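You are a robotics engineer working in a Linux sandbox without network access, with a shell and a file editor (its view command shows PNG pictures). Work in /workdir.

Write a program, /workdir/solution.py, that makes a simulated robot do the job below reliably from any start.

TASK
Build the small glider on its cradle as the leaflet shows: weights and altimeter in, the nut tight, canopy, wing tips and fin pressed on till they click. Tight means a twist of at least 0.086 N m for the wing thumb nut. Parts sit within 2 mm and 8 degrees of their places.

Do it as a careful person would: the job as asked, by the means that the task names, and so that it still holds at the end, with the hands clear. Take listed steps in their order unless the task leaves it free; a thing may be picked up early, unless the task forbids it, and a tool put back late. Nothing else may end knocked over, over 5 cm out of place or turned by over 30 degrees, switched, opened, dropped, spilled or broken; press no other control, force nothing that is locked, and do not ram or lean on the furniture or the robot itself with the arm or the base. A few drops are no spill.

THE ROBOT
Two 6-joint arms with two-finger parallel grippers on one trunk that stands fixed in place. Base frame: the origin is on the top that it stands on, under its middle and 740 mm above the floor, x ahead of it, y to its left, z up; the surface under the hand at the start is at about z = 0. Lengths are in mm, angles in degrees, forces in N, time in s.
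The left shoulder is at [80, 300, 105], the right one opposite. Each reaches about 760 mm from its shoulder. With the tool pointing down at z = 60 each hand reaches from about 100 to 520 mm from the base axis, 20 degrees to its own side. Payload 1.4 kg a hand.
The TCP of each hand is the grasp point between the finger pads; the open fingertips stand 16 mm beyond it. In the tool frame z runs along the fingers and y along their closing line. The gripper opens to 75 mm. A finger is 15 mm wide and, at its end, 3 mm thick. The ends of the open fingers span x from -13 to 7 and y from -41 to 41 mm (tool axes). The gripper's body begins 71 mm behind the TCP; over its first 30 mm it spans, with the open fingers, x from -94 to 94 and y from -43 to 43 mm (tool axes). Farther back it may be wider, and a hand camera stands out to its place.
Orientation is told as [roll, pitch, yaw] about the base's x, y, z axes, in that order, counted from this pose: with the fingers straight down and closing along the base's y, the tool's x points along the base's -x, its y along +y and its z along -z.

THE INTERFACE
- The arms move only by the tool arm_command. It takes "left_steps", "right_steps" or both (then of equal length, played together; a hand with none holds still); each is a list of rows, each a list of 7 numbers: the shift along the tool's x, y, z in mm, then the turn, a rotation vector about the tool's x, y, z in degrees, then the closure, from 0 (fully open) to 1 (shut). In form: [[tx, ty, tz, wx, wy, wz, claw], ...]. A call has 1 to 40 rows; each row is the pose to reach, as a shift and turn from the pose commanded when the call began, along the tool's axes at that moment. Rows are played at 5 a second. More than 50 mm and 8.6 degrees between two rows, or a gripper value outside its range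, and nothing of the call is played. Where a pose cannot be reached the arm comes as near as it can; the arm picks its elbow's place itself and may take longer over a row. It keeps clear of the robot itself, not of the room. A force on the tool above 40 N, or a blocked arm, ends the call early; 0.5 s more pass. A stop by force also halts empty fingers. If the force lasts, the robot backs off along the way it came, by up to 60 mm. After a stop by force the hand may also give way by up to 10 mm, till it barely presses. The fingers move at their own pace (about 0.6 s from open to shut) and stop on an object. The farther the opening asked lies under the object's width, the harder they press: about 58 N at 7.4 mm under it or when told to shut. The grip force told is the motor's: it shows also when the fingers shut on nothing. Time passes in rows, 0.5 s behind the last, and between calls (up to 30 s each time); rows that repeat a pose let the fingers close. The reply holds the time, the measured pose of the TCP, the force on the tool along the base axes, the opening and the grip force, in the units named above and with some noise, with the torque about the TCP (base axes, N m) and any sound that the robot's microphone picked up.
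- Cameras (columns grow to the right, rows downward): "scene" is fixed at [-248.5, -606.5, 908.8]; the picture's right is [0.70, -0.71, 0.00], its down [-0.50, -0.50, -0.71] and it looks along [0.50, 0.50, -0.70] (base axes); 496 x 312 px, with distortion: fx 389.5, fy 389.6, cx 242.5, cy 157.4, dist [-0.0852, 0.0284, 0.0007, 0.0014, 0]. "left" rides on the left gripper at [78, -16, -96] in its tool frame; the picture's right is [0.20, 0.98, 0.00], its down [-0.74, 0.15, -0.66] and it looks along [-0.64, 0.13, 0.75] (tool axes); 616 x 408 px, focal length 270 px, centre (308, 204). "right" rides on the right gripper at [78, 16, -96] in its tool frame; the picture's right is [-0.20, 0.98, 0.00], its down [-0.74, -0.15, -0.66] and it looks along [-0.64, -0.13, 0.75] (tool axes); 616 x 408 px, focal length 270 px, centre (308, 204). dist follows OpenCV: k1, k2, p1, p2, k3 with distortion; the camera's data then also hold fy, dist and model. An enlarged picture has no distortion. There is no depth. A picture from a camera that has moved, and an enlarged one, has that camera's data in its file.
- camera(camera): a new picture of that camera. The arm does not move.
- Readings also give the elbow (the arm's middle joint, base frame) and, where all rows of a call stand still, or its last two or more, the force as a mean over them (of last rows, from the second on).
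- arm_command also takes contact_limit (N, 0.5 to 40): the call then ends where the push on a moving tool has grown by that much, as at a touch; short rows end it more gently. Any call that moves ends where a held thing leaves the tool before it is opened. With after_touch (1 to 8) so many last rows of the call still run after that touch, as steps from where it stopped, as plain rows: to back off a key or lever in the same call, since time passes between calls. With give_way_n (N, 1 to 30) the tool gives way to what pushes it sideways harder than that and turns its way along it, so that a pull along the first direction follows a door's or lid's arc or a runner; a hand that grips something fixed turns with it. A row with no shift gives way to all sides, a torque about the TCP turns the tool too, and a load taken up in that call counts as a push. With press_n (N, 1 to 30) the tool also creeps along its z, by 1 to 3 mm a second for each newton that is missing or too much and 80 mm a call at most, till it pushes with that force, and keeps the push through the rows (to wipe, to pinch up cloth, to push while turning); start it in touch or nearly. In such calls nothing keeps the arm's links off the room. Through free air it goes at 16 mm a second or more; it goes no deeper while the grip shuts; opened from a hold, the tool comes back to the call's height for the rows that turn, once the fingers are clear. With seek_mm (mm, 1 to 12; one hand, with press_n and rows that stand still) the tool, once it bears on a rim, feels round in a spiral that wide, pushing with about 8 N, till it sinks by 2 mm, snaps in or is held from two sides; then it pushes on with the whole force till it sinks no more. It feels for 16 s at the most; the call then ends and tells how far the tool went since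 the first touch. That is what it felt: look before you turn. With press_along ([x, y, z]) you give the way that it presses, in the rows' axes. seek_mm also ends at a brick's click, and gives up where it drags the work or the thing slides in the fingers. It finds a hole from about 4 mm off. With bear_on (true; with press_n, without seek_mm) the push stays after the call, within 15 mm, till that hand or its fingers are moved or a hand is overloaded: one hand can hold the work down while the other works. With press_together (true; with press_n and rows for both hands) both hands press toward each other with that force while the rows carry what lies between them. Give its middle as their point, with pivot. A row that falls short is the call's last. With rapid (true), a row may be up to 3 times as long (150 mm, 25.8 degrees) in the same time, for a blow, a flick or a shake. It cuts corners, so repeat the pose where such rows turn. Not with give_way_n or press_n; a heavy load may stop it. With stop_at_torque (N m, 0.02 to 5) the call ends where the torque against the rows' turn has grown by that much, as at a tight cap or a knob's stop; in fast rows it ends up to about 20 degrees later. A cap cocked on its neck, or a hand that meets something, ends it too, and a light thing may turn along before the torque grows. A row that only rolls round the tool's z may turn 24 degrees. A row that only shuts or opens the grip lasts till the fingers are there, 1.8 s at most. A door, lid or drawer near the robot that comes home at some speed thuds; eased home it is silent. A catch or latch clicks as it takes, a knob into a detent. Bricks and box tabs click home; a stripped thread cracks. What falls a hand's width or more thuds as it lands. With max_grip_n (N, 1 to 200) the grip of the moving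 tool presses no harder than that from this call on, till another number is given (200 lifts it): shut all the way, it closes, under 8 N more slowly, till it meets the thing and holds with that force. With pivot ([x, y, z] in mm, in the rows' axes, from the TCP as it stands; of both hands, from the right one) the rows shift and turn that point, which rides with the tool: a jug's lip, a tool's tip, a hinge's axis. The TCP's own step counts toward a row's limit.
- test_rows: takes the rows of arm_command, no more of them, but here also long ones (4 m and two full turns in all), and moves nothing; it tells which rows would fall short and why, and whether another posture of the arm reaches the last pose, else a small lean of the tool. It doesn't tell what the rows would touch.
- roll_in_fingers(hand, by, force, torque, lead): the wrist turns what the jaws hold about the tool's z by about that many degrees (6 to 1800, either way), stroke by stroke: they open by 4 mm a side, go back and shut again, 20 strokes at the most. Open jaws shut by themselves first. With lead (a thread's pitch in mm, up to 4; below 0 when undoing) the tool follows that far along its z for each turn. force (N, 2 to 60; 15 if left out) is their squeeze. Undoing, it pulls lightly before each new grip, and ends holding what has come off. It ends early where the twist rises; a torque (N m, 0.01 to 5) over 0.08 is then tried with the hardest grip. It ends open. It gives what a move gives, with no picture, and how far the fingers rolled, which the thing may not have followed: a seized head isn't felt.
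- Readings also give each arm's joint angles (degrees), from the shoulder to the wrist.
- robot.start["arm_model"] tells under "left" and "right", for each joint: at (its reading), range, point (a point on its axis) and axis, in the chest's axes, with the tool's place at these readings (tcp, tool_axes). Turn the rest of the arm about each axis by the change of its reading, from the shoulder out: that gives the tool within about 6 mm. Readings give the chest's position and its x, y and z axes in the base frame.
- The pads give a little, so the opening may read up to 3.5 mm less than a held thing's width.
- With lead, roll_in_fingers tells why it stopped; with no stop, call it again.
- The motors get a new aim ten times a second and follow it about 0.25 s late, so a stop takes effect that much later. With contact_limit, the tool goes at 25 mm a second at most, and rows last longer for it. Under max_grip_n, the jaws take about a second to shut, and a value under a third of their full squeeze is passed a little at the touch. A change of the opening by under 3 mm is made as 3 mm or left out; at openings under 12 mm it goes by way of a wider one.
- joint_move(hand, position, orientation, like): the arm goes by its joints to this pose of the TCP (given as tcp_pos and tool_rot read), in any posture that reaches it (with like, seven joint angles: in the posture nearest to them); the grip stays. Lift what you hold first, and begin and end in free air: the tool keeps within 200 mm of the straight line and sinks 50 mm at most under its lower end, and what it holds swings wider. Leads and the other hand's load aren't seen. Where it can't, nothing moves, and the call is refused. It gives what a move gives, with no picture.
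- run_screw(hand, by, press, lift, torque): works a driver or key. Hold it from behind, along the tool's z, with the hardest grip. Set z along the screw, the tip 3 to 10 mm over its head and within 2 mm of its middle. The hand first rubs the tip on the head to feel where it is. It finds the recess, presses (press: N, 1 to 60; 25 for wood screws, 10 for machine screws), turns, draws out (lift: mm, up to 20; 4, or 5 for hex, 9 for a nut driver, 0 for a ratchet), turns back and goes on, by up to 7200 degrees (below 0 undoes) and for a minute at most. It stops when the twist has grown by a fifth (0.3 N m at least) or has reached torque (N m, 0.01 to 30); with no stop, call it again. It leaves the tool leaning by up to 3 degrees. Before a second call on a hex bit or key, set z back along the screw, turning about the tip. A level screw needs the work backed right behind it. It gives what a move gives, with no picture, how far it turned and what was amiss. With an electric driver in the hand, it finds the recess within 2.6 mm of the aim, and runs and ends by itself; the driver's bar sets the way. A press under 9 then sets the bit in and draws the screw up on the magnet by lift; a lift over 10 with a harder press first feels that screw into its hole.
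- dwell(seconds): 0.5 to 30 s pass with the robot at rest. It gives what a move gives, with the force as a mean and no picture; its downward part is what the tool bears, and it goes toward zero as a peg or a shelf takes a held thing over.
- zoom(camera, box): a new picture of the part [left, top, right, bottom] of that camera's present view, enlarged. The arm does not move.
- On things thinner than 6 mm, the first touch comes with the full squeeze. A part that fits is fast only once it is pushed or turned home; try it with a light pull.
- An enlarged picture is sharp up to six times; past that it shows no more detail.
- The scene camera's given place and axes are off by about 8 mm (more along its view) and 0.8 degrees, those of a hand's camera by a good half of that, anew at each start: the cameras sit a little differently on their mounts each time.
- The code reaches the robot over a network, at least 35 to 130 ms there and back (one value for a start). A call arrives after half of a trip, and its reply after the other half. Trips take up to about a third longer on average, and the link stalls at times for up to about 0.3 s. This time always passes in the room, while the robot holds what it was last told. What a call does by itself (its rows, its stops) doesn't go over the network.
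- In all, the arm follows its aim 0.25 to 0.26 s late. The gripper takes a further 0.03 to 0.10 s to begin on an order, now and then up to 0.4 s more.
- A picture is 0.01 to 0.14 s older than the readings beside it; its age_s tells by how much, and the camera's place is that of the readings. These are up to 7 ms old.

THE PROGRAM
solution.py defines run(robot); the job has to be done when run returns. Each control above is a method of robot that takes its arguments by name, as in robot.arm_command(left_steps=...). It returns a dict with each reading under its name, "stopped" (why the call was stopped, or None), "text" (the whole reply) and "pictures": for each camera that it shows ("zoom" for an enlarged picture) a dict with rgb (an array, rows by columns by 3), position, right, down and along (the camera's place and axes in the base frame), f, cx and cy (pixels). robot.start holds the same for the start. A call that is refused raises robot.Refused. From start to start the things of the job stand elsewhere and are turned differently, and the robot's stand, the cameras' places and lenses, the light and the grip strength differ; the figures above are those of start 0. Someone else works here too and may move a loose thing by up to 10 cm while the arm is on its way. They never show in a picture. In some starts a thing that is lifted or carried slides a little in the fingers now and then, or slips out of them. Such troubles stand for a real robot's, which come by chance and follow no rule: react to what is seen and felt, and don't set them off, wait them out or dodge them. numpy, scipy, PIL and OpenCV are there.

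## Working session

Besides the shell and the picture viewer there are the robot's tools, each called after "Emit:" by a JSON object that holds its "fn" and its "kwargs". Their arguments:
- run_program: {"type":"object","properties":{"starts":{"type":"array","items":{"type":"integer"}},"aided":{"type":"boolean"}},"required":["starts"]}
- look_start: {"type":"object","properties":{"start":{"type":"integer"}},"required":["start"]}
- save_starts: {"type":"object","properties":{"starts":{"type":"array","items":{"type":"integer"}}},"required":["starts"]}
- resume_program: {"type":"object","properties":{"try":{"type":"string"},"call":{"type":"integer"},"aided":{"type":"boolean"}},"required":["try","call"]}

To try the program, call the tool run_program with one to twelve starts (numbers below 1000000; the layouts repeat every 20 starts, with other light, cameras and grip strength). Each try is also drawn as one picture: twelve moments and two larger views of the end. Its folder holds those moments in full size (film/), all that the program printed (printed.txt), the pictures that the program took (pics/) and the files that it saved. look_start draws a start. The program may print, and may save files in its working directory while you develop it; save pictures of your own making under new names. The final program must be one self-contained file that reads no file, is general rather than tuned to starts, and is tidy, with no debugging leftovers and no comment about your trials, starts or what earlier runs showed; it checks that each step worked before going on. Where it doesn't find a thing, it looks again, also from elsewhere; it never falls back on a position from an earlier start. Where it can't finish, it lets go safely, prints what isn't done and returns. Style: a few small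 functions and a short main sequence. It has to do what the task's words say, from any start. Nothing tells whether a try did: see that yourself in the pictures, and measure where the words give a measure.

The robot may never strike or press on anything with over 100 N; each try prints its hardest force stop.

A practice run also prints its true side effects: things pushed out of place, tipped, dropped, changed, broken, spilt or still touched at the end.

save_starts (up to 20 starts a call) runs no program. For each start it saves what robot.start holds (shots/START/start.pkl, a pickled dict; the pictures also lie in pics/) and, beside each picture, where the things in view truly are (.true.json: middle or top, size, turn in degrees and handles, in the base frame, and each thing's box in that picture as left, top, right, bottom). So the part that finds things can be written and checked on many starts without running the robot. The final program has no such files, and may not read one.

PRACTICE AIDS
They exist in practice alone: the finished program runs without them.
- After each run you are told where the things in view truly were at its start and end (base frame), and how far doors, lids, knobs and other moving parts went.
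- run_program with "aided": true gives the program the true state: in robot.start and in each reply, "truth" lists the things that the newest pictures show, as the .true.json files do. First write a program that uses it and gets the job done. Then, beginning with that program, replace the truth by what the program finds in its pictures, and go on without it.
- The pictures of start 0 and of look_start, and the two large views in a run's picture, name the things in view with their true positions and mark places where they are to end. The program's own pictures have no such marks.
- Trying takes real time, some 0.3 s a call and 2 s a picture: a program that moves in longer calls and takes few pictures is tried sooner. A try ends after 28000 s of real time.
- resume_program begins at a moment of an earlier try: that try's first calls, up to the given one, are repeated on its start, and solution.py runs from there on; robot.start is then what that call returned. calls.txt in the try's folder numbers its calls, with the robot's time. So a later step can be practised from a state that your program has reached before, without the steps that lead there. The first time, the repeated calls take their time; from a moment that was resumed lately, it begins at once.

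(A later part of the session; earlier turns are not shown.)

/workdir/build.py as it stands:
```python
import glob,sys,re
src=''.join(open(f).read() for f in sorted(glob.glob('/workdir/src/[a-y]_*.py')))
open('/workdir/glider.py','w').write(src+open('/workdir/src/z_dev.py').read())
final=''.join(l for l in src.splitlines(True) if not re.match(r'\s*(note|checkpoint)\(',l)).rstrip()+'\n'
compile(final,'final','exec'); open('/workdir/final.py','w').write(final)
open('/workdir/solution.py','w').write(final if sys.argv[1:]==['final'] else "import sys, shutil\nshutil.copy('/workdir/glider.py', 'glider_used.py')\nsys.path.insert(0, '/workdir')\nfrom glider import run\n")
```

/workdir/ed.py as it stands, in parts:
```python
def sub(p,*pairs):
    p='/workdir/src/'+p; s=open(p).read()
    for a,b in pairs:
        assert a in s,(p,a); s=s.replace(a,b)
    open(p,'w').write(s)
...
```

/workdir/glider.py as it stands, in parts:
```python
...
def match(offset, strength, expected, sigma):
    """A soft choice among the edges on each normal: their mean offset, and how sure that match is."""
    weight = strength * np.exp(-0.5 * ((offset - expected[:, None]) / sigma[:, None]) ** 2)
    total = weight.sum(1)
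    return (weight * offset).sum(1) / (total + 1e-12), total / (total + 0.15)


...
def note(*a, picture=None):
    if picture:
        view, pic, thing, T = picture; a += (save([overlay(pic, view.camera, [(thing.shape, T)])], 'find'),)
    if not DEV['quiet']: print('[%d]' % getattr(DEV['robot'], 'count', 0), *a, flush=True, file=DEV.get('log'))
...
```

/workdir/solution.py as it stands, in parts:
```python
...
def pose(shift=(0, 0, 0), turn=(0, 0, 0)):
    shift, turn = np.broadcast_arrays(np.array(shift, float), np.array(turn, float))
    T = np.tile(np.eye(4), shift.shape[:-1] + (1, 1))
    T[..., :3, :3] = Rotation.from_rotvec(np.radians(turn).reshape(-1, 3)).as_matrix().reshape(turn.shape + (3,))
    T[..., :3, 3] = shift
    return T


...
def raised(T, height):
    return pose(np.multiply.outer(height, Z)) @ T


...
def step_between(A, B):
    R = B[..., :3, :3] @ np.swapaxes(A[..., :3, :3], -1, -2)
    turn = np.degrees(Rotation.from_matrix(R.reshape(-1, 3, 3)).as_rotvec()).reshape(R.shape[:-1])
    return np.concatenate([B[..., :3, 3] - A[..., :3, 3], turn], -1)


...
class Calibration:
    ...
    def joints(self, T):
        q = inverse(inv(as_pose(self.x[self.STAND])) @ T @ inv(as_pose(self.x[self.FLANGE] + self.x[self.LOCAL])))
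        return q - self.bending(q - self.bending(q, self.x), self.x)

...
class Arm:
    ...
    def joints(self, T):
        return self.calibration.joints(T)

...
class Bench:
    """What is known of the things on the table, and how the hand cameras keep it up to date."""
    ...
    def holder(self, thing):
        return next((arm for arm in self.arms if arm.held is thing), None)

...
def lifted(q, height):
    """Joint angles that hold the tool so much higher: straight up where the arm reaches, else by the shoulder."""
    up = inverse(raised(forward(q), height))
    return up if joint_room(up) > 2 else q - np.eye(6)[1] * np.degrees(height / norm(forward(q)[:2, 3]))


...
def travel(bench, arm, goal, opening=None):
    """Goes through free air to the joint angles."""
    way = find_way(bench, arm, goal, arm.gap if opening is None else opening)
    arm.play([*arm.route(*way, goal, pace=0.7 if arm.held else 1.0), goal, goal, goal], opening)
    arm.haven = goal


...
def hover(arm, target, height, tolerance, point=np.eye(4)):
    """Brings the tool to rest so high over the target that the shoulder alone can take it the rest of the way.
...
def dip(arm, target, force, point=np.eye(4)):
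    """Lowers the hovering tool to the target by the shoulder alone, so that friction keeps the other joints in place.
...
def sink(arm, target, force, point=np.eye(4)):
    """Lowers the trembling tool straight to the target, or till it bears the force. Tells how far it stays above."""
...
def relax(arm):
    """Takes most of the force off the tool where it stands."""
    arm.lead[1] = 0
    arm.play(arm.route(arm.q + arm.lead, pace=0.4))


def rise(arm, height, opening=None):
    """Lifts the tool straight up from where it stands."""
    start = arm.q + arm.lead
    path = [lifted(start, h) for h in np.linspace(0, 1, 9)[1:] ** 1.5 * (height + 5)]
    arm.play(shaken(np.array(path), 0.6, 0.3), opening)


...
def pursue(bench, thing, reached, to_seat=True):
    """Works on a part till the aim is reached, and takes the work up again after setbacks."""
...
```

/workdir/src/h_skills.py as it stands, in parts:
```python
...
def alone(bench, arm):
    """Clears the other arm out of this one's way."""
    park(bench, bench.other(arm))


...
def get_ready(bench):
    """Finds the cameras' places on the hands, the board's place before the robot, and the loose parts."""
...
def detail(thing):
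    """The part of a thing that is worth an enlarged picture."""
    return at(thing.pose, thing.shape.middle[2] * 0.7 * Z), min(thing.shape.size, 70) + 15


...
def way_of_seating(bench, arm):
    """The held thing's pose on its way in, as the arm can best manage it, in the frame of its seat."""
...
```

```bash
cd /workdir && cat > cn.py <<'E'
import glob,re,sys
for run in sys.argv[2:]:
    d=glob.glob('runs/%s*'%run)[0]; cur=None; on=False; n=0
    print(d)
    for l in open(d+'/log.txt'):
        m=re.match(r'\[\d+\] plan (\D+) ',l)
        if m: cur=m[1].strip(); on=False
        if cur==sys.argv[1] and re.match(r'\[\d+\] seat ',l): on=True
        if on and re.search(r'dip above|sink above|insert|press|snap',l) and n<17:
            n+=1; print('  ',re.sub(r' +',' ',l.rstrip()).replace('[ ','[')[:95])
E
python cn.py canopy 050_start107 050_start100 050_start112 050_start103
```

```text
runs/050_start107
   [229] dip above 8.9 [0.3 0.3 -8.9 0.7 0.4 0. ] [0.5 0.8 -1.2] [0.03 -0.13 0.02 -0.09 0.07 -0.01
   [230] dip above 2.5 [0.7 -0.1 -2.5 -0.2 -0.2 -0. ] [-1.3 2.4 0.2] [0.04 0.44 0.11 -0.21 0. 0. ]
   [231] dip above 1.4 [0.5 -0.2 -1.4 -0.3 -0.2 -0. ] [-0.1 1. -0.3] [0.03 0.71 0. -0.1 0.05 -0. ]
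   [232] dip above 0.7 [0.5 -0.5 -0.7 -0.4 -0.3 -0. ] [-0.3 -0.3 0.8] [-0. 0.91 -0.04 -0.1 0.02 -0
   [232] sink above 18.7 push 0.0 [2.5 -0.5 -18.7 -0.4 -0.3 -0. ] [-0.3 -0.3 0.8] [-0. 0.91 -0.04 
   [233] sink above 11.0 push 0.0 [0.8 0.2 -11. -0.4 -0.2 0.1] [0.8 0. 1.5] [0.11 -0.12 0.53 -0.59
   [234] sink above 6.3 push 0.0 [0. 0.8 -6.3 0. -0.2 0.1] [3.3 -3.8 3.6] [-0.05 0.05 0.94 -0.82 -
   [235] sink above 5.2 push 0.0 [1.8 0.9 -5.2 0.4 -0.7 0. ] [2.4 -2. 3.4] [-0.13 0.4 1.02 -1.16 -
   [236] sink above 4.7 push 2.5 [2. 0.6 -4.7 0.4 -0.7 0. ] [0.2 1. 4.1] [-0.14 1.11 0.75 -0.67 -1
   [237] sink above 4.3 push 5.0 [2.2 0.4 -4.3 0.3 -0.7 -0.1] [-0.6 0.7 6.4] [-0.12 1.77 1.2 -0.92
   [238] sink above 3.8 push 7.5 [2.4 0.4 -3.8 0.3 -0.9 -0.1] [0.5 0.2 8.3] [-0.19 2.36 1.72 -1.2 
   [241] insert [-2.12 -1.44 6. -0.02 1.01 -0.04]
   [242] press 6 [0.2 1.1 6.6] [-114.71 -0.56 58.13]
   [243] press 9 [0.4 0.9 9. ] [-114.74 -0.43 57.86]
   [244] press 12 [0.4 0.4 12.9] [-114.77 -0.13 57.18]
   [245] press 15 [-0.2 1.7 14.7] [-115.63 -0.27 56.59]
   [246] press 18 [1.2 0.3 17.2] [-115.59 -0.21 56.15]
runs/050_start100
   [199] dip above 6.7 [-0.1 0.3 -6.7 -0.5 0.7 -0.2] [1.3 1.3 0.4] [-0.15 -0.75 0.62 -0.73 -0.04 0
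   [200] dip above -0.8 [0.6 1. 0.8 0.2 -0. -0.1] [-1. -0.3 0. ] [-0.12 0.56 -0.07 -0.12 -0. 0.1 ]
   [200] sink above 17.2 push 0.0 [2.6 1. -17.2 0.2 -0. -0.1] [-1. -0.3 0. ] [-0.12 0.56 -0.07 -0.
   [201] sink above 11.6 push 0.0 [0.3 -0.7 -11.6 -0.3 0.2 -0. ] [0.1 0.3 -0.2] [-0.16 0.62 0.45 -
   [202] sink above 6.6 push 0.0 [1.4 0.5 -6.6 -0.2 -0. -0. ] [0.5 -0.7 2.1] [-0.1 0.78 0.34 -0.73
   [203] sink above 5.4 push 0.0 [2.7 0.9 -5.4 -0.4 -0.6 0.1] [0. -0.5 5.2] [0.14 0.9 0.85 -1.64 0
   [204] sink above 4.7 push 2.5 [3.8 1. -4.7 -0.4 -0.7 0. ] [0. -1.4 5.2] [0.03 1.38 0.55 -1.4 1.
   [205] sink above 4.3 push 5.0 [3.7 1.3 -4.3 -0.4 -0.8 0. ] [-0.2 -1.8 8.2] [0.13 1.88 1. -1.96 
   [208] insert [-3.48 -0.49 6.22 0.43 1.15 -0.11]
   [226] dip above 7.2 [0.1 -0.1 -7.2 -0.8 0.8 -0.2] [0.6 0.4 -0.1] [0.02 -0.51 -0.04 -0.05 0.02 0
   [227] dip above 2.1 [0.6 0.2 -2.1 -0.1 0.1 -0. ] [-1.1 0.1 -1.2] [0.03 0.6 -0.15 0.02 0.05 0.11
   [228] dip above 0.8 [0.4 0.2 -0.8 -0. -0.1 -0. ] [-0.8 -0.3 -0.3] [0.1 0.72 -0.14 0.07 0.14 0.1
   [228] sink above 18.8 push 0.0 [2.4 0.2 -18.8 -0. -0.1 -0. ] [-0.8 -0.3 -0.3] [0.1 0.72 -0.14 0
   [229] sink above 12.7 push 0.0 [0.2 -0.6 -12.7 -0.2 0.1 -0.1] [0.1 0.2 1.3] [-0.09 0.51 0.04 -0
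   [230] sink above 7.1 push 0.0 [-0.1 -1.2 -7.1 -0.2 0.2 -0.1] [0.5 0.4 0.8] [-0.12 0.39 0.32 -0.
   [231] sink above 2.5 push 0.0 [-0. -0.6 -2.5 -0.2 0.1 -0. ] [-0.4 -0.4 1.7] [-0.02 0.49 0.41 -0
   [232] sink above -0.0 push 0.0 [0.8 0. 0. -0.1 -0.3 -0. ] [-1.4 -1.6 0.2] [0.04 0.34 -0.02 -0.1
runs/050_start112
   [251] dip above 7.0 [-0. 0.3 -7. -0.4 0.5 0.3] [-0.4 -0.2 -0.2] [-0.09 -0.5 -0.09 -0.18 -0.03 -
   [252] dip above 1.1 [-0.1 0.5 -1.1 0.2 -0.2 0.3] [-1. 0.2 0.1] [-0.05 0.39 -0.13 -0.03 -0. -0.1
   [253] dip above -1.4 [-0.1 0.6 1.4 0.6 -0.6 0.4] [0.1 -0.8 -0.4] [-0.06 0.31 -0.03 -0.1 -0.03 -
   [253] sink above 16.6 push 0.0 [1.9 0.6 -16.6 0.6 -0.6 0.4] [0.1 -0.8 -0.4] [-0.06 0.31 -0.03 -
   [254] sink above 9.7 push 0.0 [-0.9 -1.7 -9.7 -0.2 -0.1 -0. ] [-0.1 0.2 -0.1] [-0.12 0.01 0.27 
   [255] sink above 6.1 push 0.0 [0. -0.9 -6.1 -0.1 -0.2 -0.1] [1.9 -0.1 3.7] [-0.11 0.29 0.77 -0.
   [256] sink above 5.9 push 0.0 [0.3 -0.8 -5.9 -0.2 -0.1 -0.1] [0.6 -0.2 5.4] [-0.12 0.58 1.01 -1
   [257] sink above 5.2 push 2.5 [1.4 -0.7 -5.2 -0.4 -0.1 -0.2] [-0.5 -1. 4.7] [-0.15 1.27 0.53 0.
   [258] sink above 4.8 push 5.0 [1.9 -0.8 -4.8 -0.4 -0.4 -0.3] [-0.1 -0.9 7.2] [-0.09 1.65 1.27 0
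   [261] insert [-2.3 1.25 5.3 0.52 -0.14 0.77]
   [262] press 6 [0.2 -0.9 6.8] [-114.89 1.14 58.18]
   [263] press 9 [1.4 -0.4 10.2] [-115.11 0.9 57.78]
   [264] press 12 [0.7 0.3 12.2] [-115.48 0.7 57.37]
   [265] press 15 [0.4 -0.1 15.2] [-116.1 0.86 57.06]
   [266] press 18 [0.2 0.1 17. ] [-115.86 0.52 55.97]
   [267] press 21 [2.1 0.5 19.8] [-116.28 0.18 55.17]
   [294] dip above 8.9 [-0.5 -0.3 -8.9 -0.9 0.8 0. ] [0.1 -0.2 -0.4] [-0.1 -0.19 -0.22 0.09 0.11 0
runs/050_start103
   [221] dip above 11.5 [-0.9 0.4 -11.5 0.9 0.4 -0. ] [0. 0.5 -0.5] [0.12 -0.22 -0.21 -0.05 -0.11 
   [222] dip above 3.5 [-1.3 0.3 -3.5 -0.1 0. -0.1] [-1.3 3.1 -2.1] [0.1 0.43 0.1 -0.19 -0.03 0.04
   [223] dip above 2.2 [-1.5 -0.1 -2.2 -0.2 -0.1 -0.2] [-0.3 0.6 0.3] [0.04 0.8 -0.05 -0.1 -0.07 0
   [224] dip above -0.1 [-1.5 0.1 0.1 -0.3 -0.1 -0.2] [-0.9 0.5 0.8] [0.06 0.78 -0.07 -0.01 -0.05 
   [224] sink above 17.9 push 0.0 [0.5 0.1 -17.9 -0.3 -0.1 -0.2] [-0.9 0.5 0.8] [0.06 0.78 -0.07 -
   [225] sink above 10.7 push 0.0 [-1.4 -0. -10.7 -0.2 -0.1 -0.3] [1.7 -4.2 1.8] [-0.06 -0.18 0.32
   [226] sink above 6.6 push 0.0 [-0.9 1.2 -6.6 0.1 0. 0.1] [-0.1 -0.8 2.5] [0.03 0.05 0.6 -0.53 -
   [227] sink above 7.1 push 0.0 [-1.3 1.6 -7.1 0.6 0.3 0.1] [0.8 -3. 3.3] [0.01 0.58 0.57 -0.47 -
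   [228] sink above 6.2 push 2.5 [-1. 1.1 -6.2 0.4 0.1 0. ] [-0.1 1.9 3.2] [-0.01 1.23 0.35 0.79 0
   [229] sink above 5.5 push 5.0 [0.5 1.1 -5.5 0.4 -0.4 -0.1] [0.8 -1.2 5.5] [-0.04 1.91 1.26 0.84
   [230] sink above 5.7 push 7.5 [-0.2 0. -5.7 0.6 -0.3 -0.1] [-0.6 0.9 6.6] [-0.19 3.18 1.18 1.81
   [231] sink above 4.8 push 10.0 [1. 0.4 -4.8 0.4 -0.5 0. ] [-0.1 0.8 9.9] [-0.07 3.76 1.96 2.2 1
   [234] insert [-0.26 -1.01 6.83 -0.68 0.04 0.14]
   [255] dip above 9.2 [0.1 1. -9.2 0.9 0.3 -0. ] [0. -0.7 -0.4] [-0.04 -0.55 0.09 -0.15 -0.11 -0.
   [256] dip above 2.9 [-0.4 0.7 -2.9 0.2 -0. -0.1] [0.8 0.2 -0.2] [-0.09 0.57 0.15 -0.11 -0.11 -0
   [257] dip above -0.0 [0.5 0.3 0. -0. -0.1 0. ] [-1.8 3.5 -0.3] [0.01 0.82 -0.39 0.19 -0.04 0. ]
   [257] sink above 18.0 push 0.0 [2.5 0.3 -18. -0. -0.1 0. ] [-1.8 3.5 -0.3] [0.01 0.82 -0.39 0.1
```

```bash
cd /workdir && cp -r src old/src_051 && cp final.py old/final_051.py && cat ed.py && sed -n 244,285p src/h_skills.py && cat exp_drop.py | head -30
```

```text
def sub(p,*pairs):
    p='/workdir/src/'+p; s=open(p).read()
    for a,b in pairs:
        assert a in s,(p,a); s=s.replace(a,b)
    open(p,'w').write(s)
def cut(p,start,end,new):
    p='/workdir/src/'+p; s=open(p).read(); i=s.index(start); j=s.index(end,i) if end else len(s)
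    open(p,'w').write(s[:i]+new+s[j:])

def insert(bench, arm):
    """Lowers the held thing into its hole or onto its pins, and presses it if it has to click."""
    thing, twin = arm.held, way_of_seating(bench, arm)

    def target(shift, height):
        return pose(shift + height * Z) @ thing.goal @ twin @ inv(arm.grip)

    def point():
        return arm.grip @ inv(twin)

    def look():
        return bench.look(arm, (raised(thing.goal, thing.entry)[:3, 3], detail(thing)[1] + 10))

    alone(bench, arm)
    travel(bench, arm, lifted(arm.joints(target(0, thing.entry)), 22))
    if thing.overhangs:
        steady(bench, bench.other(arm))
    for attempt, offset in enumerate([0 * X, 0 * X, Y, -Y, X, -X]):
        if attempt == 1:
            second_opinion(bench, arm, look())
        for tolerance in (1.0, 0.6, 0.7, 0.8):
            look()
            if hover(arm, target(offset + thing.aside * X, thing.entry), 7, tolerance, point()):
                break
        dip(arm, target(offset + thing.aside * X, thing.entry - 3), 6, point())
        sink(arm, target(offset, thing.drop + bool(thing.button)), 7, point())
        look()
        off = step_between(thing.goal, arm.tool @ point())
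        note("insert", off.round(2))
        checkpoint(bench, 'in%d' % bench.parts.index(thing))
        centred = norm(off[:2]) < 3.5
        if centred and thing.button and off[2] < 6:
            press(arm, point()[:3, 3], 6, 21)
        if arm.clicked or (centred and off[2] < thing.drop + 3.3 + 0.75 * thing.deeper):
            return
        relax(arm)
        rise(arm, thing.entry - off[2] + 14)
    choose_relay(bench, arm)
    raise Setback("it does not go in")


# every part slips out once in its first carry
_rng = np.random.default_rng(); _drops = {}; _play = Arm.play
def play(self, path, opening=None, **options):
    t = self.held
    if t is not None and _drops.setdefault(t.name, int(_rng.integers(7, 20))) > 0 and opening is None:
        left = _drops[t.name]; _drops[t.name] -= len(path)
        if left <= len(path) and len(path) > 7 and left < len(path) - 2:
            _play(self, path[:left])
            note('DROP', t.name, (self.tool @ self.grip)[:3, 3].round(0)); gap = self.gap
            try: _play(self, [self.aim] * 2, min(gap + 10, OPEN))
            except Setback: pass
            _play(self, [self.aim] * 5, 0)
            raise Setback('slipped out')
        if _drops[t.name] <= 0 and left >= len(path) - 2: _drops[t.name] = 3 if len(path) == 9 else 0
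    _play(self, path, opening, **options)
Arm.play = play
def _run(robot):
    bench = Bench(robot); get_ready(bench)
    for thing in bench.parts:
        try:
            if thing is bench.wing: pursue(bench, bench.nut, lambda: clear_of_wing(bench, bench.nut), to_seat=False)
            pursue(bench, thing, lambda: thing.done)
        except Impasse as e:
            print('FAILED', e); note('FAILED', e); leave(bench)
            for a in bench.arms:
                if a.held: a.held.pose = None; a.held = None; grip(a, OPEN)
            if thing is bench.wing: break
    leave(bench); print([t.name for t in bench.parts if not t.done])
```

```bash
cd /workdir && cat > e.py <<'E'
from ed import *
sub('h_skills.py',("""        if arm.clicked or (centred and off[2] < thing.drop + 3.3 + 0.75 * thing.deeper):
""","""        front_hole = off[2] + twin[2, 0] * abs(thing.shape.low[0]) / 2  # it is higher on a tilted part
        if arm.clicked or (centred and front_hole < thing.drop + 3.3 + 0.6 * thing.deeper):
"""))
E
python e.py && cat > exp.py <<'E'
def _run(robot):
    bench = Bench(robot); get_ready(bench)
    for thing in bench.parts[:3]: pursue(bench, thing, lambda: thing.done)
    thing = bench.canopy
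    pursue(bench, thing, lambda: bench.holder(thing) and bench.holder(thing).relay is None)
    arm = bench.holder(thing); twin = way_of_seating(bench, arm)
    target = lambda shift, height: pose(shift + height * Z) @ thing.goal @ twin @ inv(arm.grip)
    point = lambda: arm.grip @ inv(twin)
    look = lambda: bench.look(arm, (raised(thing.goal, thing.entry)[:3, 3], detail(thing)[1] + 10))
    alone(bench, arm); travel(bench, arm, lifted(arm.joints(target(0, thing.entry)), 22))
    out = []
    try:
        for mode in np.r_[np.random.permutation(4), np.random.permutation(4)]:
            for tolerance in (1.0, 0.6, 0.7, 0.8):
                look()
                if hover(arm, target(-2 * X, thing.entry), 7, tolerance, point()): break
            dip(arm, target(-2 * X, thing.entry - 3), 6, point())
            if mode == 3:
                sink(arm, target(0.5 * X, 12), 7, point()); look()
                sink(arm, target(1.0 * X, 2), 7, point())
            else: sink(arm, target(mode * X, 2), 7, point())
            look(); off = step_between(thing.goal, arm.tool @ point())
            note('EXP', mode, off.round(1)); out.append('%d:%.1f' % (mode, off[2]))
            if arm.clicked: break
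            relax(arm); rise(arm, thing.entry - off[2] + 14)
    except Setback as e: print(e)
    print(' '.join(sorted(out)))
E
python build.py && cat solution.py
```

```text
import sys, shutil
shutil.copy('/workdir/glider.py', 'glider_used.py')
sys.path.insert(0, '/workdir')
from glider import run
```

Emit:
{"fn": "run_program", "kwargs": {"starts": [100,103,104,107,108,112,113,115,117,129], "aided": true}}

```text
start 100: the program ran to its end; ended at 572 s after 419 calls; force stops 0; side effects: rig canopy is still touched; picture: runs/052_start100/film.png
truly, at the start (base frame, mm): brass nose weight middle [352.0, 239.0, 22.0], turned 31.0 degrees; altimeter middle [297.0, 216.0, 22.0], turned 158.0 degrees; yellow wing middle [443.0, -315.0, 29.0], turned -90.0 degrees; black wing washer middle [228.0, -160.0, 22.0], turned -90.0 degrees; tailplane middle [423.0, 170.0, 25.0], turned -90.0 degrees; teal canopy middle [225.0, 24.0, 20.0], turned 65.0 degrees; wing thumb nut middle [347.0, -355.0, 16.0], turned 64.0 degrees; green wing tip middle [298.0, 322.0, 38.0], turned -90.0 degrees; red wing tip middle [298.0, -437.0, 38.0], turned -90.0 degrees; orange fin middle [231.0, -320.0, 53.0], turned -90.0 degrees; small glider leaflet middle [589.0, 265.0, 142.0], turned -90.0 degrees; white fuselage middle [363.0, -50.0, 65.0], turned -90.0 degrees; glider rigging board middle [423.0, -20.0, 37.0], turned -90.0 degrees; orange t-shirt middle [522.0, -640.0, 35.0], its own corners (two of the hem, then the upper outer ends) [[441.0, -635.0, 2.0], [517.0, -617.0, 1.0], [538.0, -738.0, 1.0], [461.0, -567.0, 3.0]], the middle of its top edge [614.0, -693.0, 2.0], 17% lying open; red terry cloth middle [277.0, -647.0, 20.0], its own corners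 [[267.0, -621.0, 3.0], [381.0, -622.0, 3.0], [390.0, -650.0, 3.0], [195.0, -580.0, 3.0]], 26% lying open
truly, at the end (base frame, mm): brass nose weight middle [227.0, -50.0, 53.0], turned 61.0 degrees; brass nose weight middle [245.0, -50.0, 53.0], turned 120.0 degrees; altimeter middle [269.0, -50.0, 53.0], turned 90.0 degrees; yellow wing middle [443.0, -315.0, 29.0], turned -90.0 degrees; black wing washer middle [228.0, -160.0, 22.0], turned -90.0 degrees; tailplane middle [423.0, 170.0, 25.0], turned -90.0 degrees; teal canopy middle [251.0, -49.0, 98.0], turned -90.0 degrees; wing thumb nut middle [347.0, -355.0, 16.0], turned 64.0 degrees; green wing tip middle [298.0, 321.0, 38.0], turned -90.0 degrees; red wing tip middle [298.0, -436.0, 38.0], turned -90.0 degrees; white fuselage middle [364.0, -50.0, 65.0], turned -90.0 degrees; glider rigging board middle [423.0, -20.0, 37.0], turned -90.0 degrees; small glider leaflet middle [589.0, 265.0, 142.0], turned -90.0 degrees
0:1.8 0:6.1 1:0.8 1:3.0 2:2.1 2:2.9 3:1.4 3:2.5
real 1226 s, cpu 33 s

start 103: the program ran to its end; ended at 590 s after 418 calls; force stops 0; side effects: rig canopy is still touched; picture: runs/052_start103/film.png
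truly, at the start (base frame, mm): altimeter middle [284.0, 134.0, 22.0], turned -151.0 degrees; yellow wing middle [493.0, -365.0, 29.0], turned -90.0 degrees; black wing washer middle [278.0, -210.0, 22.0], turned -90.0 degrees; tailplane middle [473.0, 120.0, 25.0], turned -90.0 degrees; teal canopy middle [372.0, 123.0, 20.0], turned -166.0 degrees; wing thumb nut middle [424.0, -64.0, 16.0], turned -101.0 degrees; green wing tip middle [348.0, 272.0, 38.0], turned -90.0 degrees; red wing tip middle [348.0, -487.0, 38.0], turned -90.0 degrees; orange fin middle [281.0, -370.0, 53.0], turned -90.0 degrees; white fuselage middle [413.0, -100.0, 65.0], turned -90.0 degrees; small glider leaflet middle [639.0, 215.0, 142.0], turned -90.0 degrees; glider rigging board middle [473.0, -70.0, 37.0], turned -90.0 degrees; red terry cloth middle [327.0, -697.0, 20.0], its own corners [[317.0, -671.0, 3.0], [431.0, -672.0, 3.0], [440.0, -700.0, 3.0], [245.0, -630.0, 3.0]], 26% lying open; orange t-shirt middle [572.0, -690.0, 35.0], its own corners (two of the hem, then the upper outer ends) [[491.0, -685.0, 2.0], [567.0, -667.0, 1.0], [588.0, -788.0, 1.0], [511.0, -617.0, 3.0]], the middle of its top edge [664.0, -743.0, 2.0], 17% lying open
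truly, at the end (base frame, mm): yellow wing middle [493.0, -365.0, 29.0], turned -90.0 degrees; black wing washer middle [278.0, -210.0, 22.0], turned -90.0 degrees; tailplane middle [473.0, 120.0, 25.0], turned -90.0 degrees; teal canopy middle [299.0, -99.0, 106.0], turned -90.0 degrees; wing thumb nut middle [424.0, -64.0, 16.0], turned -101.0 degrees; green wing tip middle [348.0, 271.0, 38.0], turned -90.0 degrees; red wing tip middle [348.0, -486.0, 38.0], turned -90.0 degrees; orange fin middle [281.0, -370.0, 53.0], turned -90.0 degrees; white fuselage middle [413.0, -100.0, 65.0], turned -90.0 degrees; glider rigging board middle [473.0, -70.0, 37.0], turned -90.0 degrees; red terry cloth middle [327.0, -697.0, 20.0], its own corners [[317.0, -671.0, 3.0], [431.0, -672.0, 3.0], [440.0, -700.0, 3.0], [245.0, -630.0, 3.0]], 26% lying open
0:7.0 0:7.5 1:6.9 1:7.9 2:3.1 2:7.5 3:7.5 3:8.0
real 1151 s, cpu 30 s

start 104: the program ran to its end; ended at 602 s after 448 calls; force stops 0; side effects: rig canopy is still touched; picture: runs/052_start104/film.png
truly, at the start (base frame, mm): altimeter middle [418.0, 124.0, 22.0], turned 101.0 degrees; yellow wing middle [493.0, -365.0, 29.0], turned -90.0 degrees; black wing washer middle [278.0, -210.0, 22.0], turned -90.0 degrees; tailplane middle [473.0, 120.0, 25.0], turned -90.0 degrees; teal canopy middle [327.0, 138.0, 20.0], turned -12.0 degrees; wing thumb nut middle [581.0, -235.0, 16.0], turned -4.0 degrees; green wing tip middle [348.0, 272.0, 38.0], turned -90.0 degrees; red wing tip middle [348.0, -487.0, 38.0], turned -90.0 degrees; orange fin middle [281.0, -370.0, 53.0], turned -90.0 degrees; white fuselage middle [413.0, -100.0, 65.0], turned -90.0 degrees; small glider leaflet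 middle [639.0, 215.0, 142.0], turned -90.0 degrees; glider rigging board middle [473.0, -70.0, 37.0], turned -90.0 degrees; red terry cloth middle [327.0, -697.0, 20.0], its own corners [[317.0, -671.0, 3.0], [431.0, -672.0, 3.0], [440.0, -700.0, 3.0], [245.0, -630.0, 3.0]], 26% lying open; orange t-shirt middle [572.0, -690.0, 35.0], its own corners (two of the hem, then the upper outer ends) [[491.0, -685.0, 2.0], [567.0, -667.0, 1.0], [588.0, -788.0, 1.0], [511.0, -617.0, 3.0]], the middle of its top edge [664.0, -743.0, 2.0], 17% lying open
truly, at the end (base frame, mm): brass nose weight middle [276.0, -100.0, 53.0], turned -136.0 degrees; brass nose weight middle [294.0, -100.0, 53.0], turned -121.0 degrees; altimeter middle [319.0, -100.0, 53.0], turned 90.0 degrees; yellow wing middle [493.0, -365.0, 29.0], turned -90.0 degrees; black wing washer middle [278.0, -210.0, 22.0], turned -90.0 degrees; tailplane middle [473.0, 120.0, 25.0], turned -90.0 degrees; teal canopy middle [301.0, -98.0, 98.0], turned -90.0 degrees; wing thumb nut middle [581.0, -235.0, 16.0], turned -5.0 degrees; green wing tip middle [348.0, 271.0, 38.0], turned -90.0 degrees; red wing tip middle [348.0, -486.0, 38.0], turned -90.0 degrees; orange fin middle [281.0, -370.0, 53.0], turned -90.0 degrees; white fuselage middle [413.0, -100.0, 65.0], turned -90.0 degrees; glider rigging board middle [473.0, -70.0, 37.0], turned -90.0 degrees; small glider leaflet middle [639.0, 215.0, 142.0], turned -90.0 degrees
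canopy: it is not where it was
0:3.8 0:7.2 1:4.0 1:4.0 2:1.5 2:3.8 3:2.6 3:7.5
real 1174 s, cpu 33 s

start 107: the program ran to its end; ended at 582 s after 426 calls; force stops 0; side effects: rig canopy is still touched; picture: runs/052_start107/film.png
truly, at the start (base frame, mm): altimeter middle [322.0, 161.0, 22.0], turned -23.0 degrees; yellow wing middle [443.0, -315.0, 29.0], turned -90.0 degrees; black wing washer middle [228.0, -160.0, 22.0], turned -90.0 degrees; tailplane middle [423.0, 170.0, 25.0], turned -90.0 degrees; teal canopy middle [270.0, 161.0, 20.0], turned 159.0 degrees; wing thumb nut middle [172.0, -90.0, 16.0], turned -125.0 degrees; green wing tip middle [298.0, 322.0, 38.0], turned -90.0 degrees; red wing tip middle [298.0, -437.0, 38.0], turned -90.0 degrees; orange fin middle [231.0, -320.0, 53.0], turned -90.0 degrees; small glider leaflet middle [589.0, 265.0, 142.0], turned -90.0 degrees; white fuselage middle [363.0, -50.0, 65.0], turned -90.0 degrees; glider rigging board middle [423.0, -20.0, 37.0], turned -90.0 degrees; orange t-shirt middle [522.0, -640.0, 35.0], its own corners (two of the hem, then the upper outer ends) [[441.0, -635.0, 2.0], [517.0, -617.0, 1.0], [538.0, -738.0, 1.0], [461.0, -567.0, 3.0]], the middle of its top edge [614.0, -693.0, 2.0], 17% lying open; red terry cloth middle [277.0, -647.0, 20.0], its own corners [[267.0, -621.0, 3.0], [381.0, -622.0, 3.0], [390.0, -650.0, 3.0], [195.0, -580.0, 3.0]], 26% lying open
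truly, at the end (base frame, mm): yellow wing middle [443.0, -315.0, 29.0], turned -90.0 degrees; black wing washer middle [228.0, -160.0, 22.0], turned -90.0 degrees; tailplane middle [423.0, 170.0, 25.0], turned -90.0 degrees; teal canopy middle [248.0, -51.0, 106.0], turned -90.0 degrees; wing thumb nut middle [172.0, -90.0, 16.0], turned -125.0 degrees; green wing tip middle [298.0, 321.0, 38.0], turned -90.0 degrees; red wing tip middle [298.0, -436.0, 38.0], turned -90.0 degrees; orange fin middle [230.0, -320.0, 53.0], turned -90.0 degrees; white fuselage middle [363.0, -50.0, 65.0], turned -90.0 degrees; glider rigging board middle [423.0, -20.0, 37.0], turned -90.0 degrees; red terry cloth middle [277.0, -647.0, 20.0], its own corners [[267.0, -621.0, 3.0], [381.0, -622.0, 3.0], [390.0, -650.0, 3.0], [195.0, -580.0, 3.0]], 26% lying open; orange t-shirt middle [522.0, -640.0, 35.0], its own corners (two of the hem, then the upper outer ends) [[441.0, -635.0, 2.0], [517.0, -617.0, 1.0], [538.0, -738.0, 1.0], [461.0, -567.0, 3.0]], the middle of its top edge [614.0, -693.0, 2.0], 17% lying open
0:5.7 0:6.8 1:1.9 1:6.8 2:0.7 2:1.2 3:1.3 3:1.5
real 1197 s, cpu 33 s

start 108: the program ran to its end; ended at 507 s after 397 calls; force stops 0; side effects: rig canopy is still touched; picture: runs/052_start108/film.png
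truly, at the start (base frame, mm): altimeter middle [385.0, 96.0, 22.0], turned 96.0 degrees; yellow wing middle [493.0, -265.0, 29.0], turned -90.0 degrees; black wing washer middle [278.0, -110.0, 22.0], turned -90.0 degrees; tailplane middle [473.0, 220.0, 25.0], turned -90.0 degrees; teal canopy middle [333.0, 218.0, 20.0], turned 175.0 degrees; wing thumb nut middle [407.0, -153.0, 16.0], turned -60.0 degrees; green wing tip middle [348.0, 372.0, 38.0], turned -90.0 degrees; red wing tip middle [348.0, -387.0, 38.0], turned -90.0 degrees; orange fin middle [281.0, -270.0, 53.0], turned -90.0 degrees; small glider leaflet middle [639.0, 315.0, 142.0], turned -90.0 degrees; glider rigging board middle [473.0, 30.0, 37.0], turned -90.0 degrees; white fuselage middle [413.0, 0.0, 65.0], turned -90.0 degrees; red terry cloth middle [327.0, -597.0, 20.0], its own corners [[317.0, -571.0, 3.0], [431.0, -572.0, 3.0], [440.0, -600.0, 3.0], [245.0, -530.0, 3.0]], 26% lying open; orange t-shirt middle [572.0, -590.0, 35.0], its own corners (two of the hem, then the upper outer ends) [[491.0, -585.0, 2.0], [567.0, -567.0, 1.0], [588.0, -688.0, 1.0], [511.0, -517.0, 3.0]], the middle of its top edge [664.0, -643.0, 2.0], 17% lying open
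truly, at the end (base frame, mm): yellow wing middle [493.0, -265.0, 29.0], turned -90.0 degrees; black wing washer middle [278.0, -110.0, 22.0], turned -90.0 degrees; tailplane middle [473.0, 220.0, 25.0], turned -90.0 degrees; teal canopy middle [300.0, -1.0, 102.0], turned -89.0 degrees; wing thumb nut middle [407.0, -153.0, 16.0], turned -60.0 degrees; green wing tip middle [348.0, 371.0, 38.0], turned -90.0 degrees; red wing tip middle [348.0, -386.0, 38.0], turned -90.0 degrees; orange fin middle [281.0, -270.0, 53.0], turned -90.0 degrees; white fuselage middle [413.0, 0.0, 65.0], turned -90.0 degrees; glider rigging board middle [473.0, 30.0, 37.0], turned -90.0 degrees; red terry cloth middle [327.0, -597.0, 20.0], its own corners [[317.0, -571.0, 3.0], [431.0, -572.0, 3.0], [440.0, -600.0, 3.0], [245.0, -530.0, 3.0]], 26% lying open; orange t-shirt middle [572.0, -590.0, 35.0], its own corners (two of the hem, then the upper outer ends) [[491.0, -585.0, 2.0], [567.0, -567.0, 1.0], [588.0, -688.0, 1.0], [511.0, -517.0, 3.0]], the middle of its top edge [664.0, -643.0, 2.0], 17% lying open; grey sock middle [261.0, -770.0, 29.0], its own corners (two of the hem, then the upper outer ends) [[235.0, -806.0, 5.0], [290.0, -754.0, 9.0], [248.0, -735.0, 10.0], [293.0, -729.0, 10.0]], the middle of its top edge [259.0, -809.0, 35.0], 21% lying open
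0:2.8 0:7.6 1:2.8 1:2.9 2:2.7 2:3.3 3:2.8 3:2.9
real 1127 s, cpu 33 s

start 112: the program ran to its end; ended at 541 s after 401 calls; force stops 0; side effects: rig canopy is still touched; picture: runs/052_start112/film.png
truly, at the start (base frame, mm): altimeter middle [416.0, 175.0, 22.0], turned -109.0 degrees; yellow wing middle [493.0, -365.0, 29.0], turned -90.0 degrees; black wing washer middle [278.0, -210.0, 22.0], turned -90.0 degrees; tailplane middle [473.0, 120.0, 25.0], turned -90.0 degrees; teal canopy middle [344.0, 146.0, 20.0], turned -41.0 degrees; wing thumb nut middle [428.0, -289.0, 16.0], turned -161.0 degrees; green wing tip middle [348.0, 272.0, 38.0], turned -90.0 degrees; red wing tip middle [348.0, -487.0, 38.0], turned -90.0 degrees; orange fin middle [281.0, -370.0, 53.0], turned -90.0 degrees; white fuselage middle [413.0, -100.0, 65.0], turned -90.0 degrees; small glider leaflet middle [639.0, 215.0, 142.0], turned -90.0 degrees; glider rigging board middle [473.0, -70.0, 37.0], turned -90.0 degrees; red terry cloth middle [327.0, -697.0, 20.0], its own corners [[317.0, -671.0, 3.0], [431.0, -672.0, 3.0], [440.0, -700.0, 3.0], [245.0, -630.0, 3.0]], 26% lying open; orange t-shirt middle [572.0, -690.0, 35.0], its own corners (two of the hem, then the upper outer ends) [[491.0, -685.0, 2.0], [567.0, -667.0, 1.0], [588.0, -788.0, 1.0], [511.0, -617.0, 3.0]], the middle of its top edge [664.0, -743.0, 2.0], 17% lying open
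truly, at the end (base frame, mm): brass nose weight middle [276.0, -100.0, 53.0], turned 73.0 degrees; brass nose weight middle [294.0, -100.0, 53.0], turned -167.0 degrees; altimeter middle [319.0, -100.0, 53.0], turned -91.0 degrees; yellow wing middle [493.0, -365.0, 29.0], turned -90.0 degrees; black wing washer middle [278.0, -210.0, 22.0], turned -90.0 degrees; tailplane middle [473.0, 120.0, 25.0], turned -90.0 degrees; teal canopy middle [295.0, -100.0, 98.0], turned -90.0 degrees; wing thumb nut middle [428.0, -289.0, 16.0], turned -161.0 degrees; green wing tip middle [348.0, 271.0, 38.0], turned -90.0 degrees; red wing tip middle [348.0, -486.0, 38.0], turned -90.0 degrees; orange fin middle [281.0, -370.0, 53.0], turned -90.0 degrees; white fuselage middle [413.0, -100.0, 65.0], turned -90.0 degrees; glider rigging board middle [473.0, -70.0, 37.0], turned -90.0 degrees; small glider leaflet middle [639.0, 215.0, 142.0], turned -90.0 degrees
0:5.6 0:5.7 1:2.6 1:3.5 2:3.5 2:3.6 3:5.4 3:7.0
real 1076 s, cpu 32 s

start 113: the program ran to its end; ended at 583 s after 423 calls; force stops 0; side effects: rig canopy is still touched; picture: runs/052_start113/film.png
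truly, at the start (base frame, mm): brass nose weight middle [146.0, 132.0, 13.0], turned -149.0 degrees; brass nose weight middle [147.0, 177.0, 13.0], turned -118.0 degrees; altimeter middle [265.0, 18.0, 22.0], turned 61.0 degrees; yellow wing middle [443.0, -365.0, 29.0], turned -90.0 degrees; black wing washer middle [228.0, -210.0, 22.0], turned -90.0 degrees; tailplane middle [423.0, 120.0, 25.0], turned -90.0 degrees; teal canopy middle [220.0, 176.0, 20.0], turned -15.0 degrees; wing thumb nut middle [320.0, -182.0, 16.0], turned 7.0 degrees; green wing tip middle [298.0, 272.0, 38.0], turned -90.0 degrees; red wing tip middle [298.0, -487.0, 38.0], turned -90.0 degrees; orange fin middle [231.0, -370.0, 53.0], turned -90.0 degrees; small glider leaflet middle [589.0, 215.0, 142.0], turned -90.0 degrees; white fuselage middle [363.0, -100.0, 65.0], turned -90.0 degrees; glider rigging board middle [423.0, -70.0, 37.0], turned -90.0 degrees; orange t-shirt middle [522.0, -690.0, 35.0], its own corners (two of the hem, then the upper outer ends) [[441.0, -685.0, 2.0], [517.0, -667.0, 1.0], [538.0, -788.0, 1.0], [461.0, -617.0, 3.0]], the middle of its top edge [614.0, -743.0, 2.0], 17% lying open; red terry cloth middle [277.0, -697.0, 20.0], its own corners [[267.0, -671.0, 3.0], [381.0, -672.0, 3.0], [390.0, -700.0, 3.0], [195.0, -630.0, 3.0]], 26% lying open
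truly, at the end (base frame, mm): altimeter middle [269.0, -100.0, 53.0], turned -91.0 degrees; yellow wing middle [443.0, -365.0, 29.0], turned -90.0 degrees; black wing washer middle [228.0, -210.0, 22.0], turned -90.0 degrees; tailplane middle [423.0, 120.0, 25.0], turned -90.0 degrees; teal canopy middle [246.0, -100.0, 103.0], turned -90.0 degrees; wing thumb nut middle [320.0, -182.0, 16.0], turned 7.0 degrees; green wing tip middle [298.0, 271.0, 38.0], turned -90.0 degrees; red wing tip middle [298.0, -486.0, 38.0], turned -90.0 degrees; orange fin middle [231.0, -370.0, 53.0], turned -90.0 degrees; white fuselage middle [363.0, -100.0, 65.0], turned -90.0 degrees; glider rigging board middle [423.0, -70.0, 37.0], turned -90.0 degrees; red terry cloth middle [277.0, -697.0, 20.0], its own corners [[267.0, -671.0, 3.0], [381.0, -672.0, 3.0], [390.0, -700.0, 3.0], [195.0, -630.0, 3.0]], 26% lying open
0:6.0 0:6.1 1:5.9 1:6.1 2:0.6 2:0.6 3:0.2 3:2.5
real 1241 s, cpu 30 s

start 115: the program ran to its end; ended at 504 s after 394 calls; force stops 0; side effects: rig canopy is still touched; picture: runs/052_start115/film.png
truly, at the start (base frame, mm): brass nose weight middle [221.0, 73.0, 22.0], turned -49.0 degrees; brass nose weight middle [232.0, -84.0, 22.0], turned -54.0 degrees; altimeter middle [384.0, 100.0, 22.0], turned -34.0 degrees; yellow wing middle [493.0, -415.0, 29.0], turned -90.0 degrees; black wing washer middle [278.0, -260.0, 22.0], turned -90.0 degrees; tailplane middle [473.0, 70.0, 25.0], turned -90.0 degrees; teal canopy middle [436.0, -65.0, 20.0], turned -54.0 degrees; green wing tip middle [348.0, 222.0, 38.0], turned -90.0 degrees; red wing tip middle [348.0, -537.0, 38.0], turned -90.0 degrees; orange fin middle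 [281.0, -420.0, 53.0], turned -90.0 degrees; red terry cloth middle [327.0, -747.0, 20.0], its own corners [[317.0, -721.0, 3.0], [431.0, -722.0, 3.0], [440.0, -750.0, 3.0], [245.0, -680.0, 3.0]], 26% lying open; small glider leaflet middle [639.0, 165.0, 142.0], turned -90.0 degrees; white fuselage middle [413.0, -150.0, 65.0], turned -90.0 degrees; grey sock middle [261.0, -920.0, 29.0], its own corners (two of the hem, then the upper outer ends) [[235.0, -956.0, 5.0], [290.0, -904.0, 9.0], [248.0, -885.0, 10.0], [293.0, -879.0, 10.0]], the middle of its top edge [259.0, -959.0, 35.0], 21% lying open; yellow polishing cloth middle [83.0, -899.0, 24.0], its own corners [[163.0, -875.0, 3.0], [142.0, -949.0, 10.0], [102.0, -955.0, 1.0], [57.0, -816.0, 2.0]], 22% lying open; orange t-shirt middle [572.0, -740.0, 35.0], its own corners (two of the hem, then the upper outer ends) [[491.0, -735.0, 2.0], [567.0, -717.0, 1.0], [588.0, -838.0, 1.0], [511.0, -667.0, 3.0]], the middle of its top edge [664.0, -793.0, 2.0], 17% lying open
truly, at the end (base frame, mm): brass nose weight middle [276.0, -150.0, 53.0], turned -19.0 degrees; yellow wing middle [493.0, -415.0, 29.0], turned -90.0 degrees; black wing washer middle [278.0, -260.0, 22.0], turned -90.0 degrees; tailplane middle [473.0, 70.0, 25.0], turned -90.0 degrees; teal canopy middle [300.0, -150.0, 100.0], turned -90.0 degrees; green wing tip middle [348.0, 222.0, 38.0], turned -90.0 degrees; red wing tip middle [348.0, -537.0, 38.0], turned -90.0 degrees; orange fin middle [281.0, -420.0, 53.0], turned -90.0 degrees; white fuselage middle [413.0, -150.0, 65.0], turned -90.0 degrees; glider rigging board middle [473.0, -120.0, 37.0], turned -90.0 degrees; small glider leaflet middle [639.0, 165.0, 142.0], turned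 -90.0 degrees
0:2.4 0:2.8 1:1.1 1:2.8 2:1.2 2:2.5 3:2.1 3:2.2
real 1081 s, cpu 33 s

start 117: the program ran to its end; ended at 522 s after 404 calls; force stops 0; side effects: rig canopy is still touched; picture: runs/052_start117/film.png
truly, at the start (base frame, mm): altimeter middle [390.0, 96.0, 22.0], turned 92.0 degrees; yellow wing middle [493.0, -265.0, 29.0], turned -90.0 degrees; black wing washer middle [278.0, -110.0, 22.0], turned -90.0 degrees; tailplane middle [473.0, 220.0, 25.0], turned -90.0 degrees; teal canopy middle [328.0, 180.0, 20.0], turned -9.0 degrees; wing thumb nut middle [381.0, -77.0, 16.0], turned 149.0 degrees; green wing tip middle [348.0, 372.0, 38.0], turned -90.0 degrees; red wing tip middle [348.0, -387.0, 38.0], turned -90.0 degrees; orange fin middle [281.0, -270.0, 53.0], turned -90.0 degrees; small glider leaflet middle [639.0, 315.0, 142.0], turned -90.0 degrees; glider rigging board middle [473.0, 30.0, 37.0], turned -90.0 degrees; white fuselage middle [413.0, 0.0, 65.0], turned -90.0 degrees; red terry cloth middle [327.0, -597.0, 20.0], its own corners [[317.0, -571.0, 3.0], [431.0, -572.0, 3.0], [440.0, -600.0, 3.0], [245.0, -530.0, 3.0]], 26% lying open; orange t-shirt middle [572.0, -590.0, 35.0], its own corners (two of the hem, then the upper outer ends) [[491.0, -585.0, 2.0], [567.0, -567.0, 1.0], [588.0, -688.0, 1.0], [511.0, -517.0, 3.0]], the middle of its top edge [664.0, -643.0, 2.0], 17% lying open
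truly, at the end (base frame, mm): yellow wing middle [493.0, -265.0, 29.0], turned -90.0 degrees; black wing washer middle [278.0, -110.0, 22.0], turned -90.0 degrees; tailplane middle [473.0, 220.0, 25.0], turned -90.0 degrees; teal canopy middle [300.0, -1.0, 107.0], turned -90.0 degrees; wing thumb nut middle [381.0, -77.0, 16.0], turned 149.0 degrees; green wing tip middle [348.0, 371.0, 38.0], turned -90.0 degrees; red wing tip middle [348.0, -386.0, 38.0], turned -90.0 degrees; orange fin middle [280.0, -270.0, 53.0], turned -90.0 degrees; white fuselage middle [413.0, 0.0, 65.0], turned -90.0 degrees; glider rigging board middle [473.0, 30.0, 37.0], turned -90.0 degrees; red terry cloth middle [327.0, -597.0, 20.0], its own corners [[317.0, -571.0, 3.0], [431.0, -572.0, 3.0], [440.0, -600.0, 3.0], [245.0, -530.0, 3.0]], 26% lying open; orange t-shirt middle [572.0, -590.0, 35.0], its own corners (two of the hem, then the upper outer ends) [[491.0, -585.0, 2.0], [567.0, -567.0, 1.0], [588.0, -688.0, 1.0], [511.0, -517.0, 3.0]], the middle of its top edge [664.0, -643.0, 2.0], 17% lying open; small glider leaflet middle [639.0, 315.0, 142.0], turned -90.0 degrees; grey sock middle [261.0, -770.0, 29.0], its own corners (two of the hem, then the upper outer ends) [[235.0, -806.0, 5.0], [290.0, -754.0, 9.0], [248.0, -735.0, 10.0], [293.0, -729.0, 10.0]], the middle of its top edge [259.0, -809.0, 35.0], 21% lying open
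0:2.9 0:5.4 1:2.1 1:2.7 2:2.2 2:2.5 3:1.5 3:5.4
real 1081 s, cpu 32 s

start 129: the program ran to its end; ended at 624 s after 425 calls; force stops 0; side effects: rig canopy is still touched; picture: runs/052_start129/film.png
truly, at the start (base frame, mm): altimeter middle [378.0, -48.0, 22.0], turned -110.0 degrees; yellow wing middle [493.0, -365.0, 29.0], turned -90.0 degrees; black wing washer middle [278.0, -210.0, 22.0], turned -90.0 degrees; tailplane middle [473.0, 120.0, 25.0], turned -90.0 degrees; teal canopy middle [315.0, 60.0, 20.0], turned 135.0 degrees; wing thumb nut middle [432.0, -184.0, 16.0], turned 93.0 degrees; green wing tip middle [348.0, 272.0, 38.0], turned -90.0 degrees; red wing tip middle [348.0, -487.0, 38.0], turned -90.0 degrees; orange fin middle [281.0, -370.0, 53.0], turned -90.0 degrees; white fuselage middle [413.0, -100.0, 65.0], turned -90.0 degrees; small glider leaflet middle [639.0, 215.0, 142.0], turned -90.0 degrees; glider rigging board middle [473.0, -70.0, 37.0], turned -90.0 degrees; red terry cloth middle [327.0, -697.0, 20.0], its own corners [[317.0, -671.0, 3.0], [431.0, -672.0, 3.0], [440.0, -700.0, 3.0], [245.0, -630.0, 3.0]], 26% lying open; orange t-shirt middle [572.0, -690.0, 35.0], its own corners (two of the hem, then the upper outer ends) [[491.0, -685.0, 2.0], [567.0, -667.0, 1.0], [588.0, -788.0, 1.0], [511.0, -617.0, 3.0]], the middle of its top edge [664.0, -743.0, 2.0], 17% lying open
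truly, at the end (base frame, mm): yellow wing middle [493.0, -365.0, 29.0], turned -90.0 degrees; black wing washer middle [278.0, -210.0, 22.0], turned -90.0 degrees; tailplane middle [473.0, 120.0, 25.0], turned -90.0 degrees; teal canopy middle [299.0, -100.0, 108.0], turned -89.0 degrees; wing thumb nut middle [432.0, -184.0, 16.0], turned 93.0 degrees; green wing tip middle [348.0, 271.0, 38.0], turned -90.0 degrees; red wing tip middle [348.0, -486.0, 38.0], turned -90.0 degrees; orange fin middle [280.0, -370.0, 53.0], turned -90.0 degrees; white fuselage middle [413.0, -100.0, 65.0], turned -90.0 degrees; glider rigging board middle [473.0, -70.0, 37.0], turned -90.0 degrees; red terry cloth middle [327.0, -697.0, 20.0], its own corners [[317.0, -671.0, 3.0], [431.0, -672.0, 3.0], [440.0, -700.0, 3.0], [245.0, -630.0, 3.0]], 26% lying open; small glider leaflet middle [639.0, 215.0, 142.0], turned -90.0 degrees
0:5.6 0:5.7 1:5.5 1:6.0 2:0.9 2:1.4 3:1.1 3:5.7
real 1242 s, cpu 31 s
```

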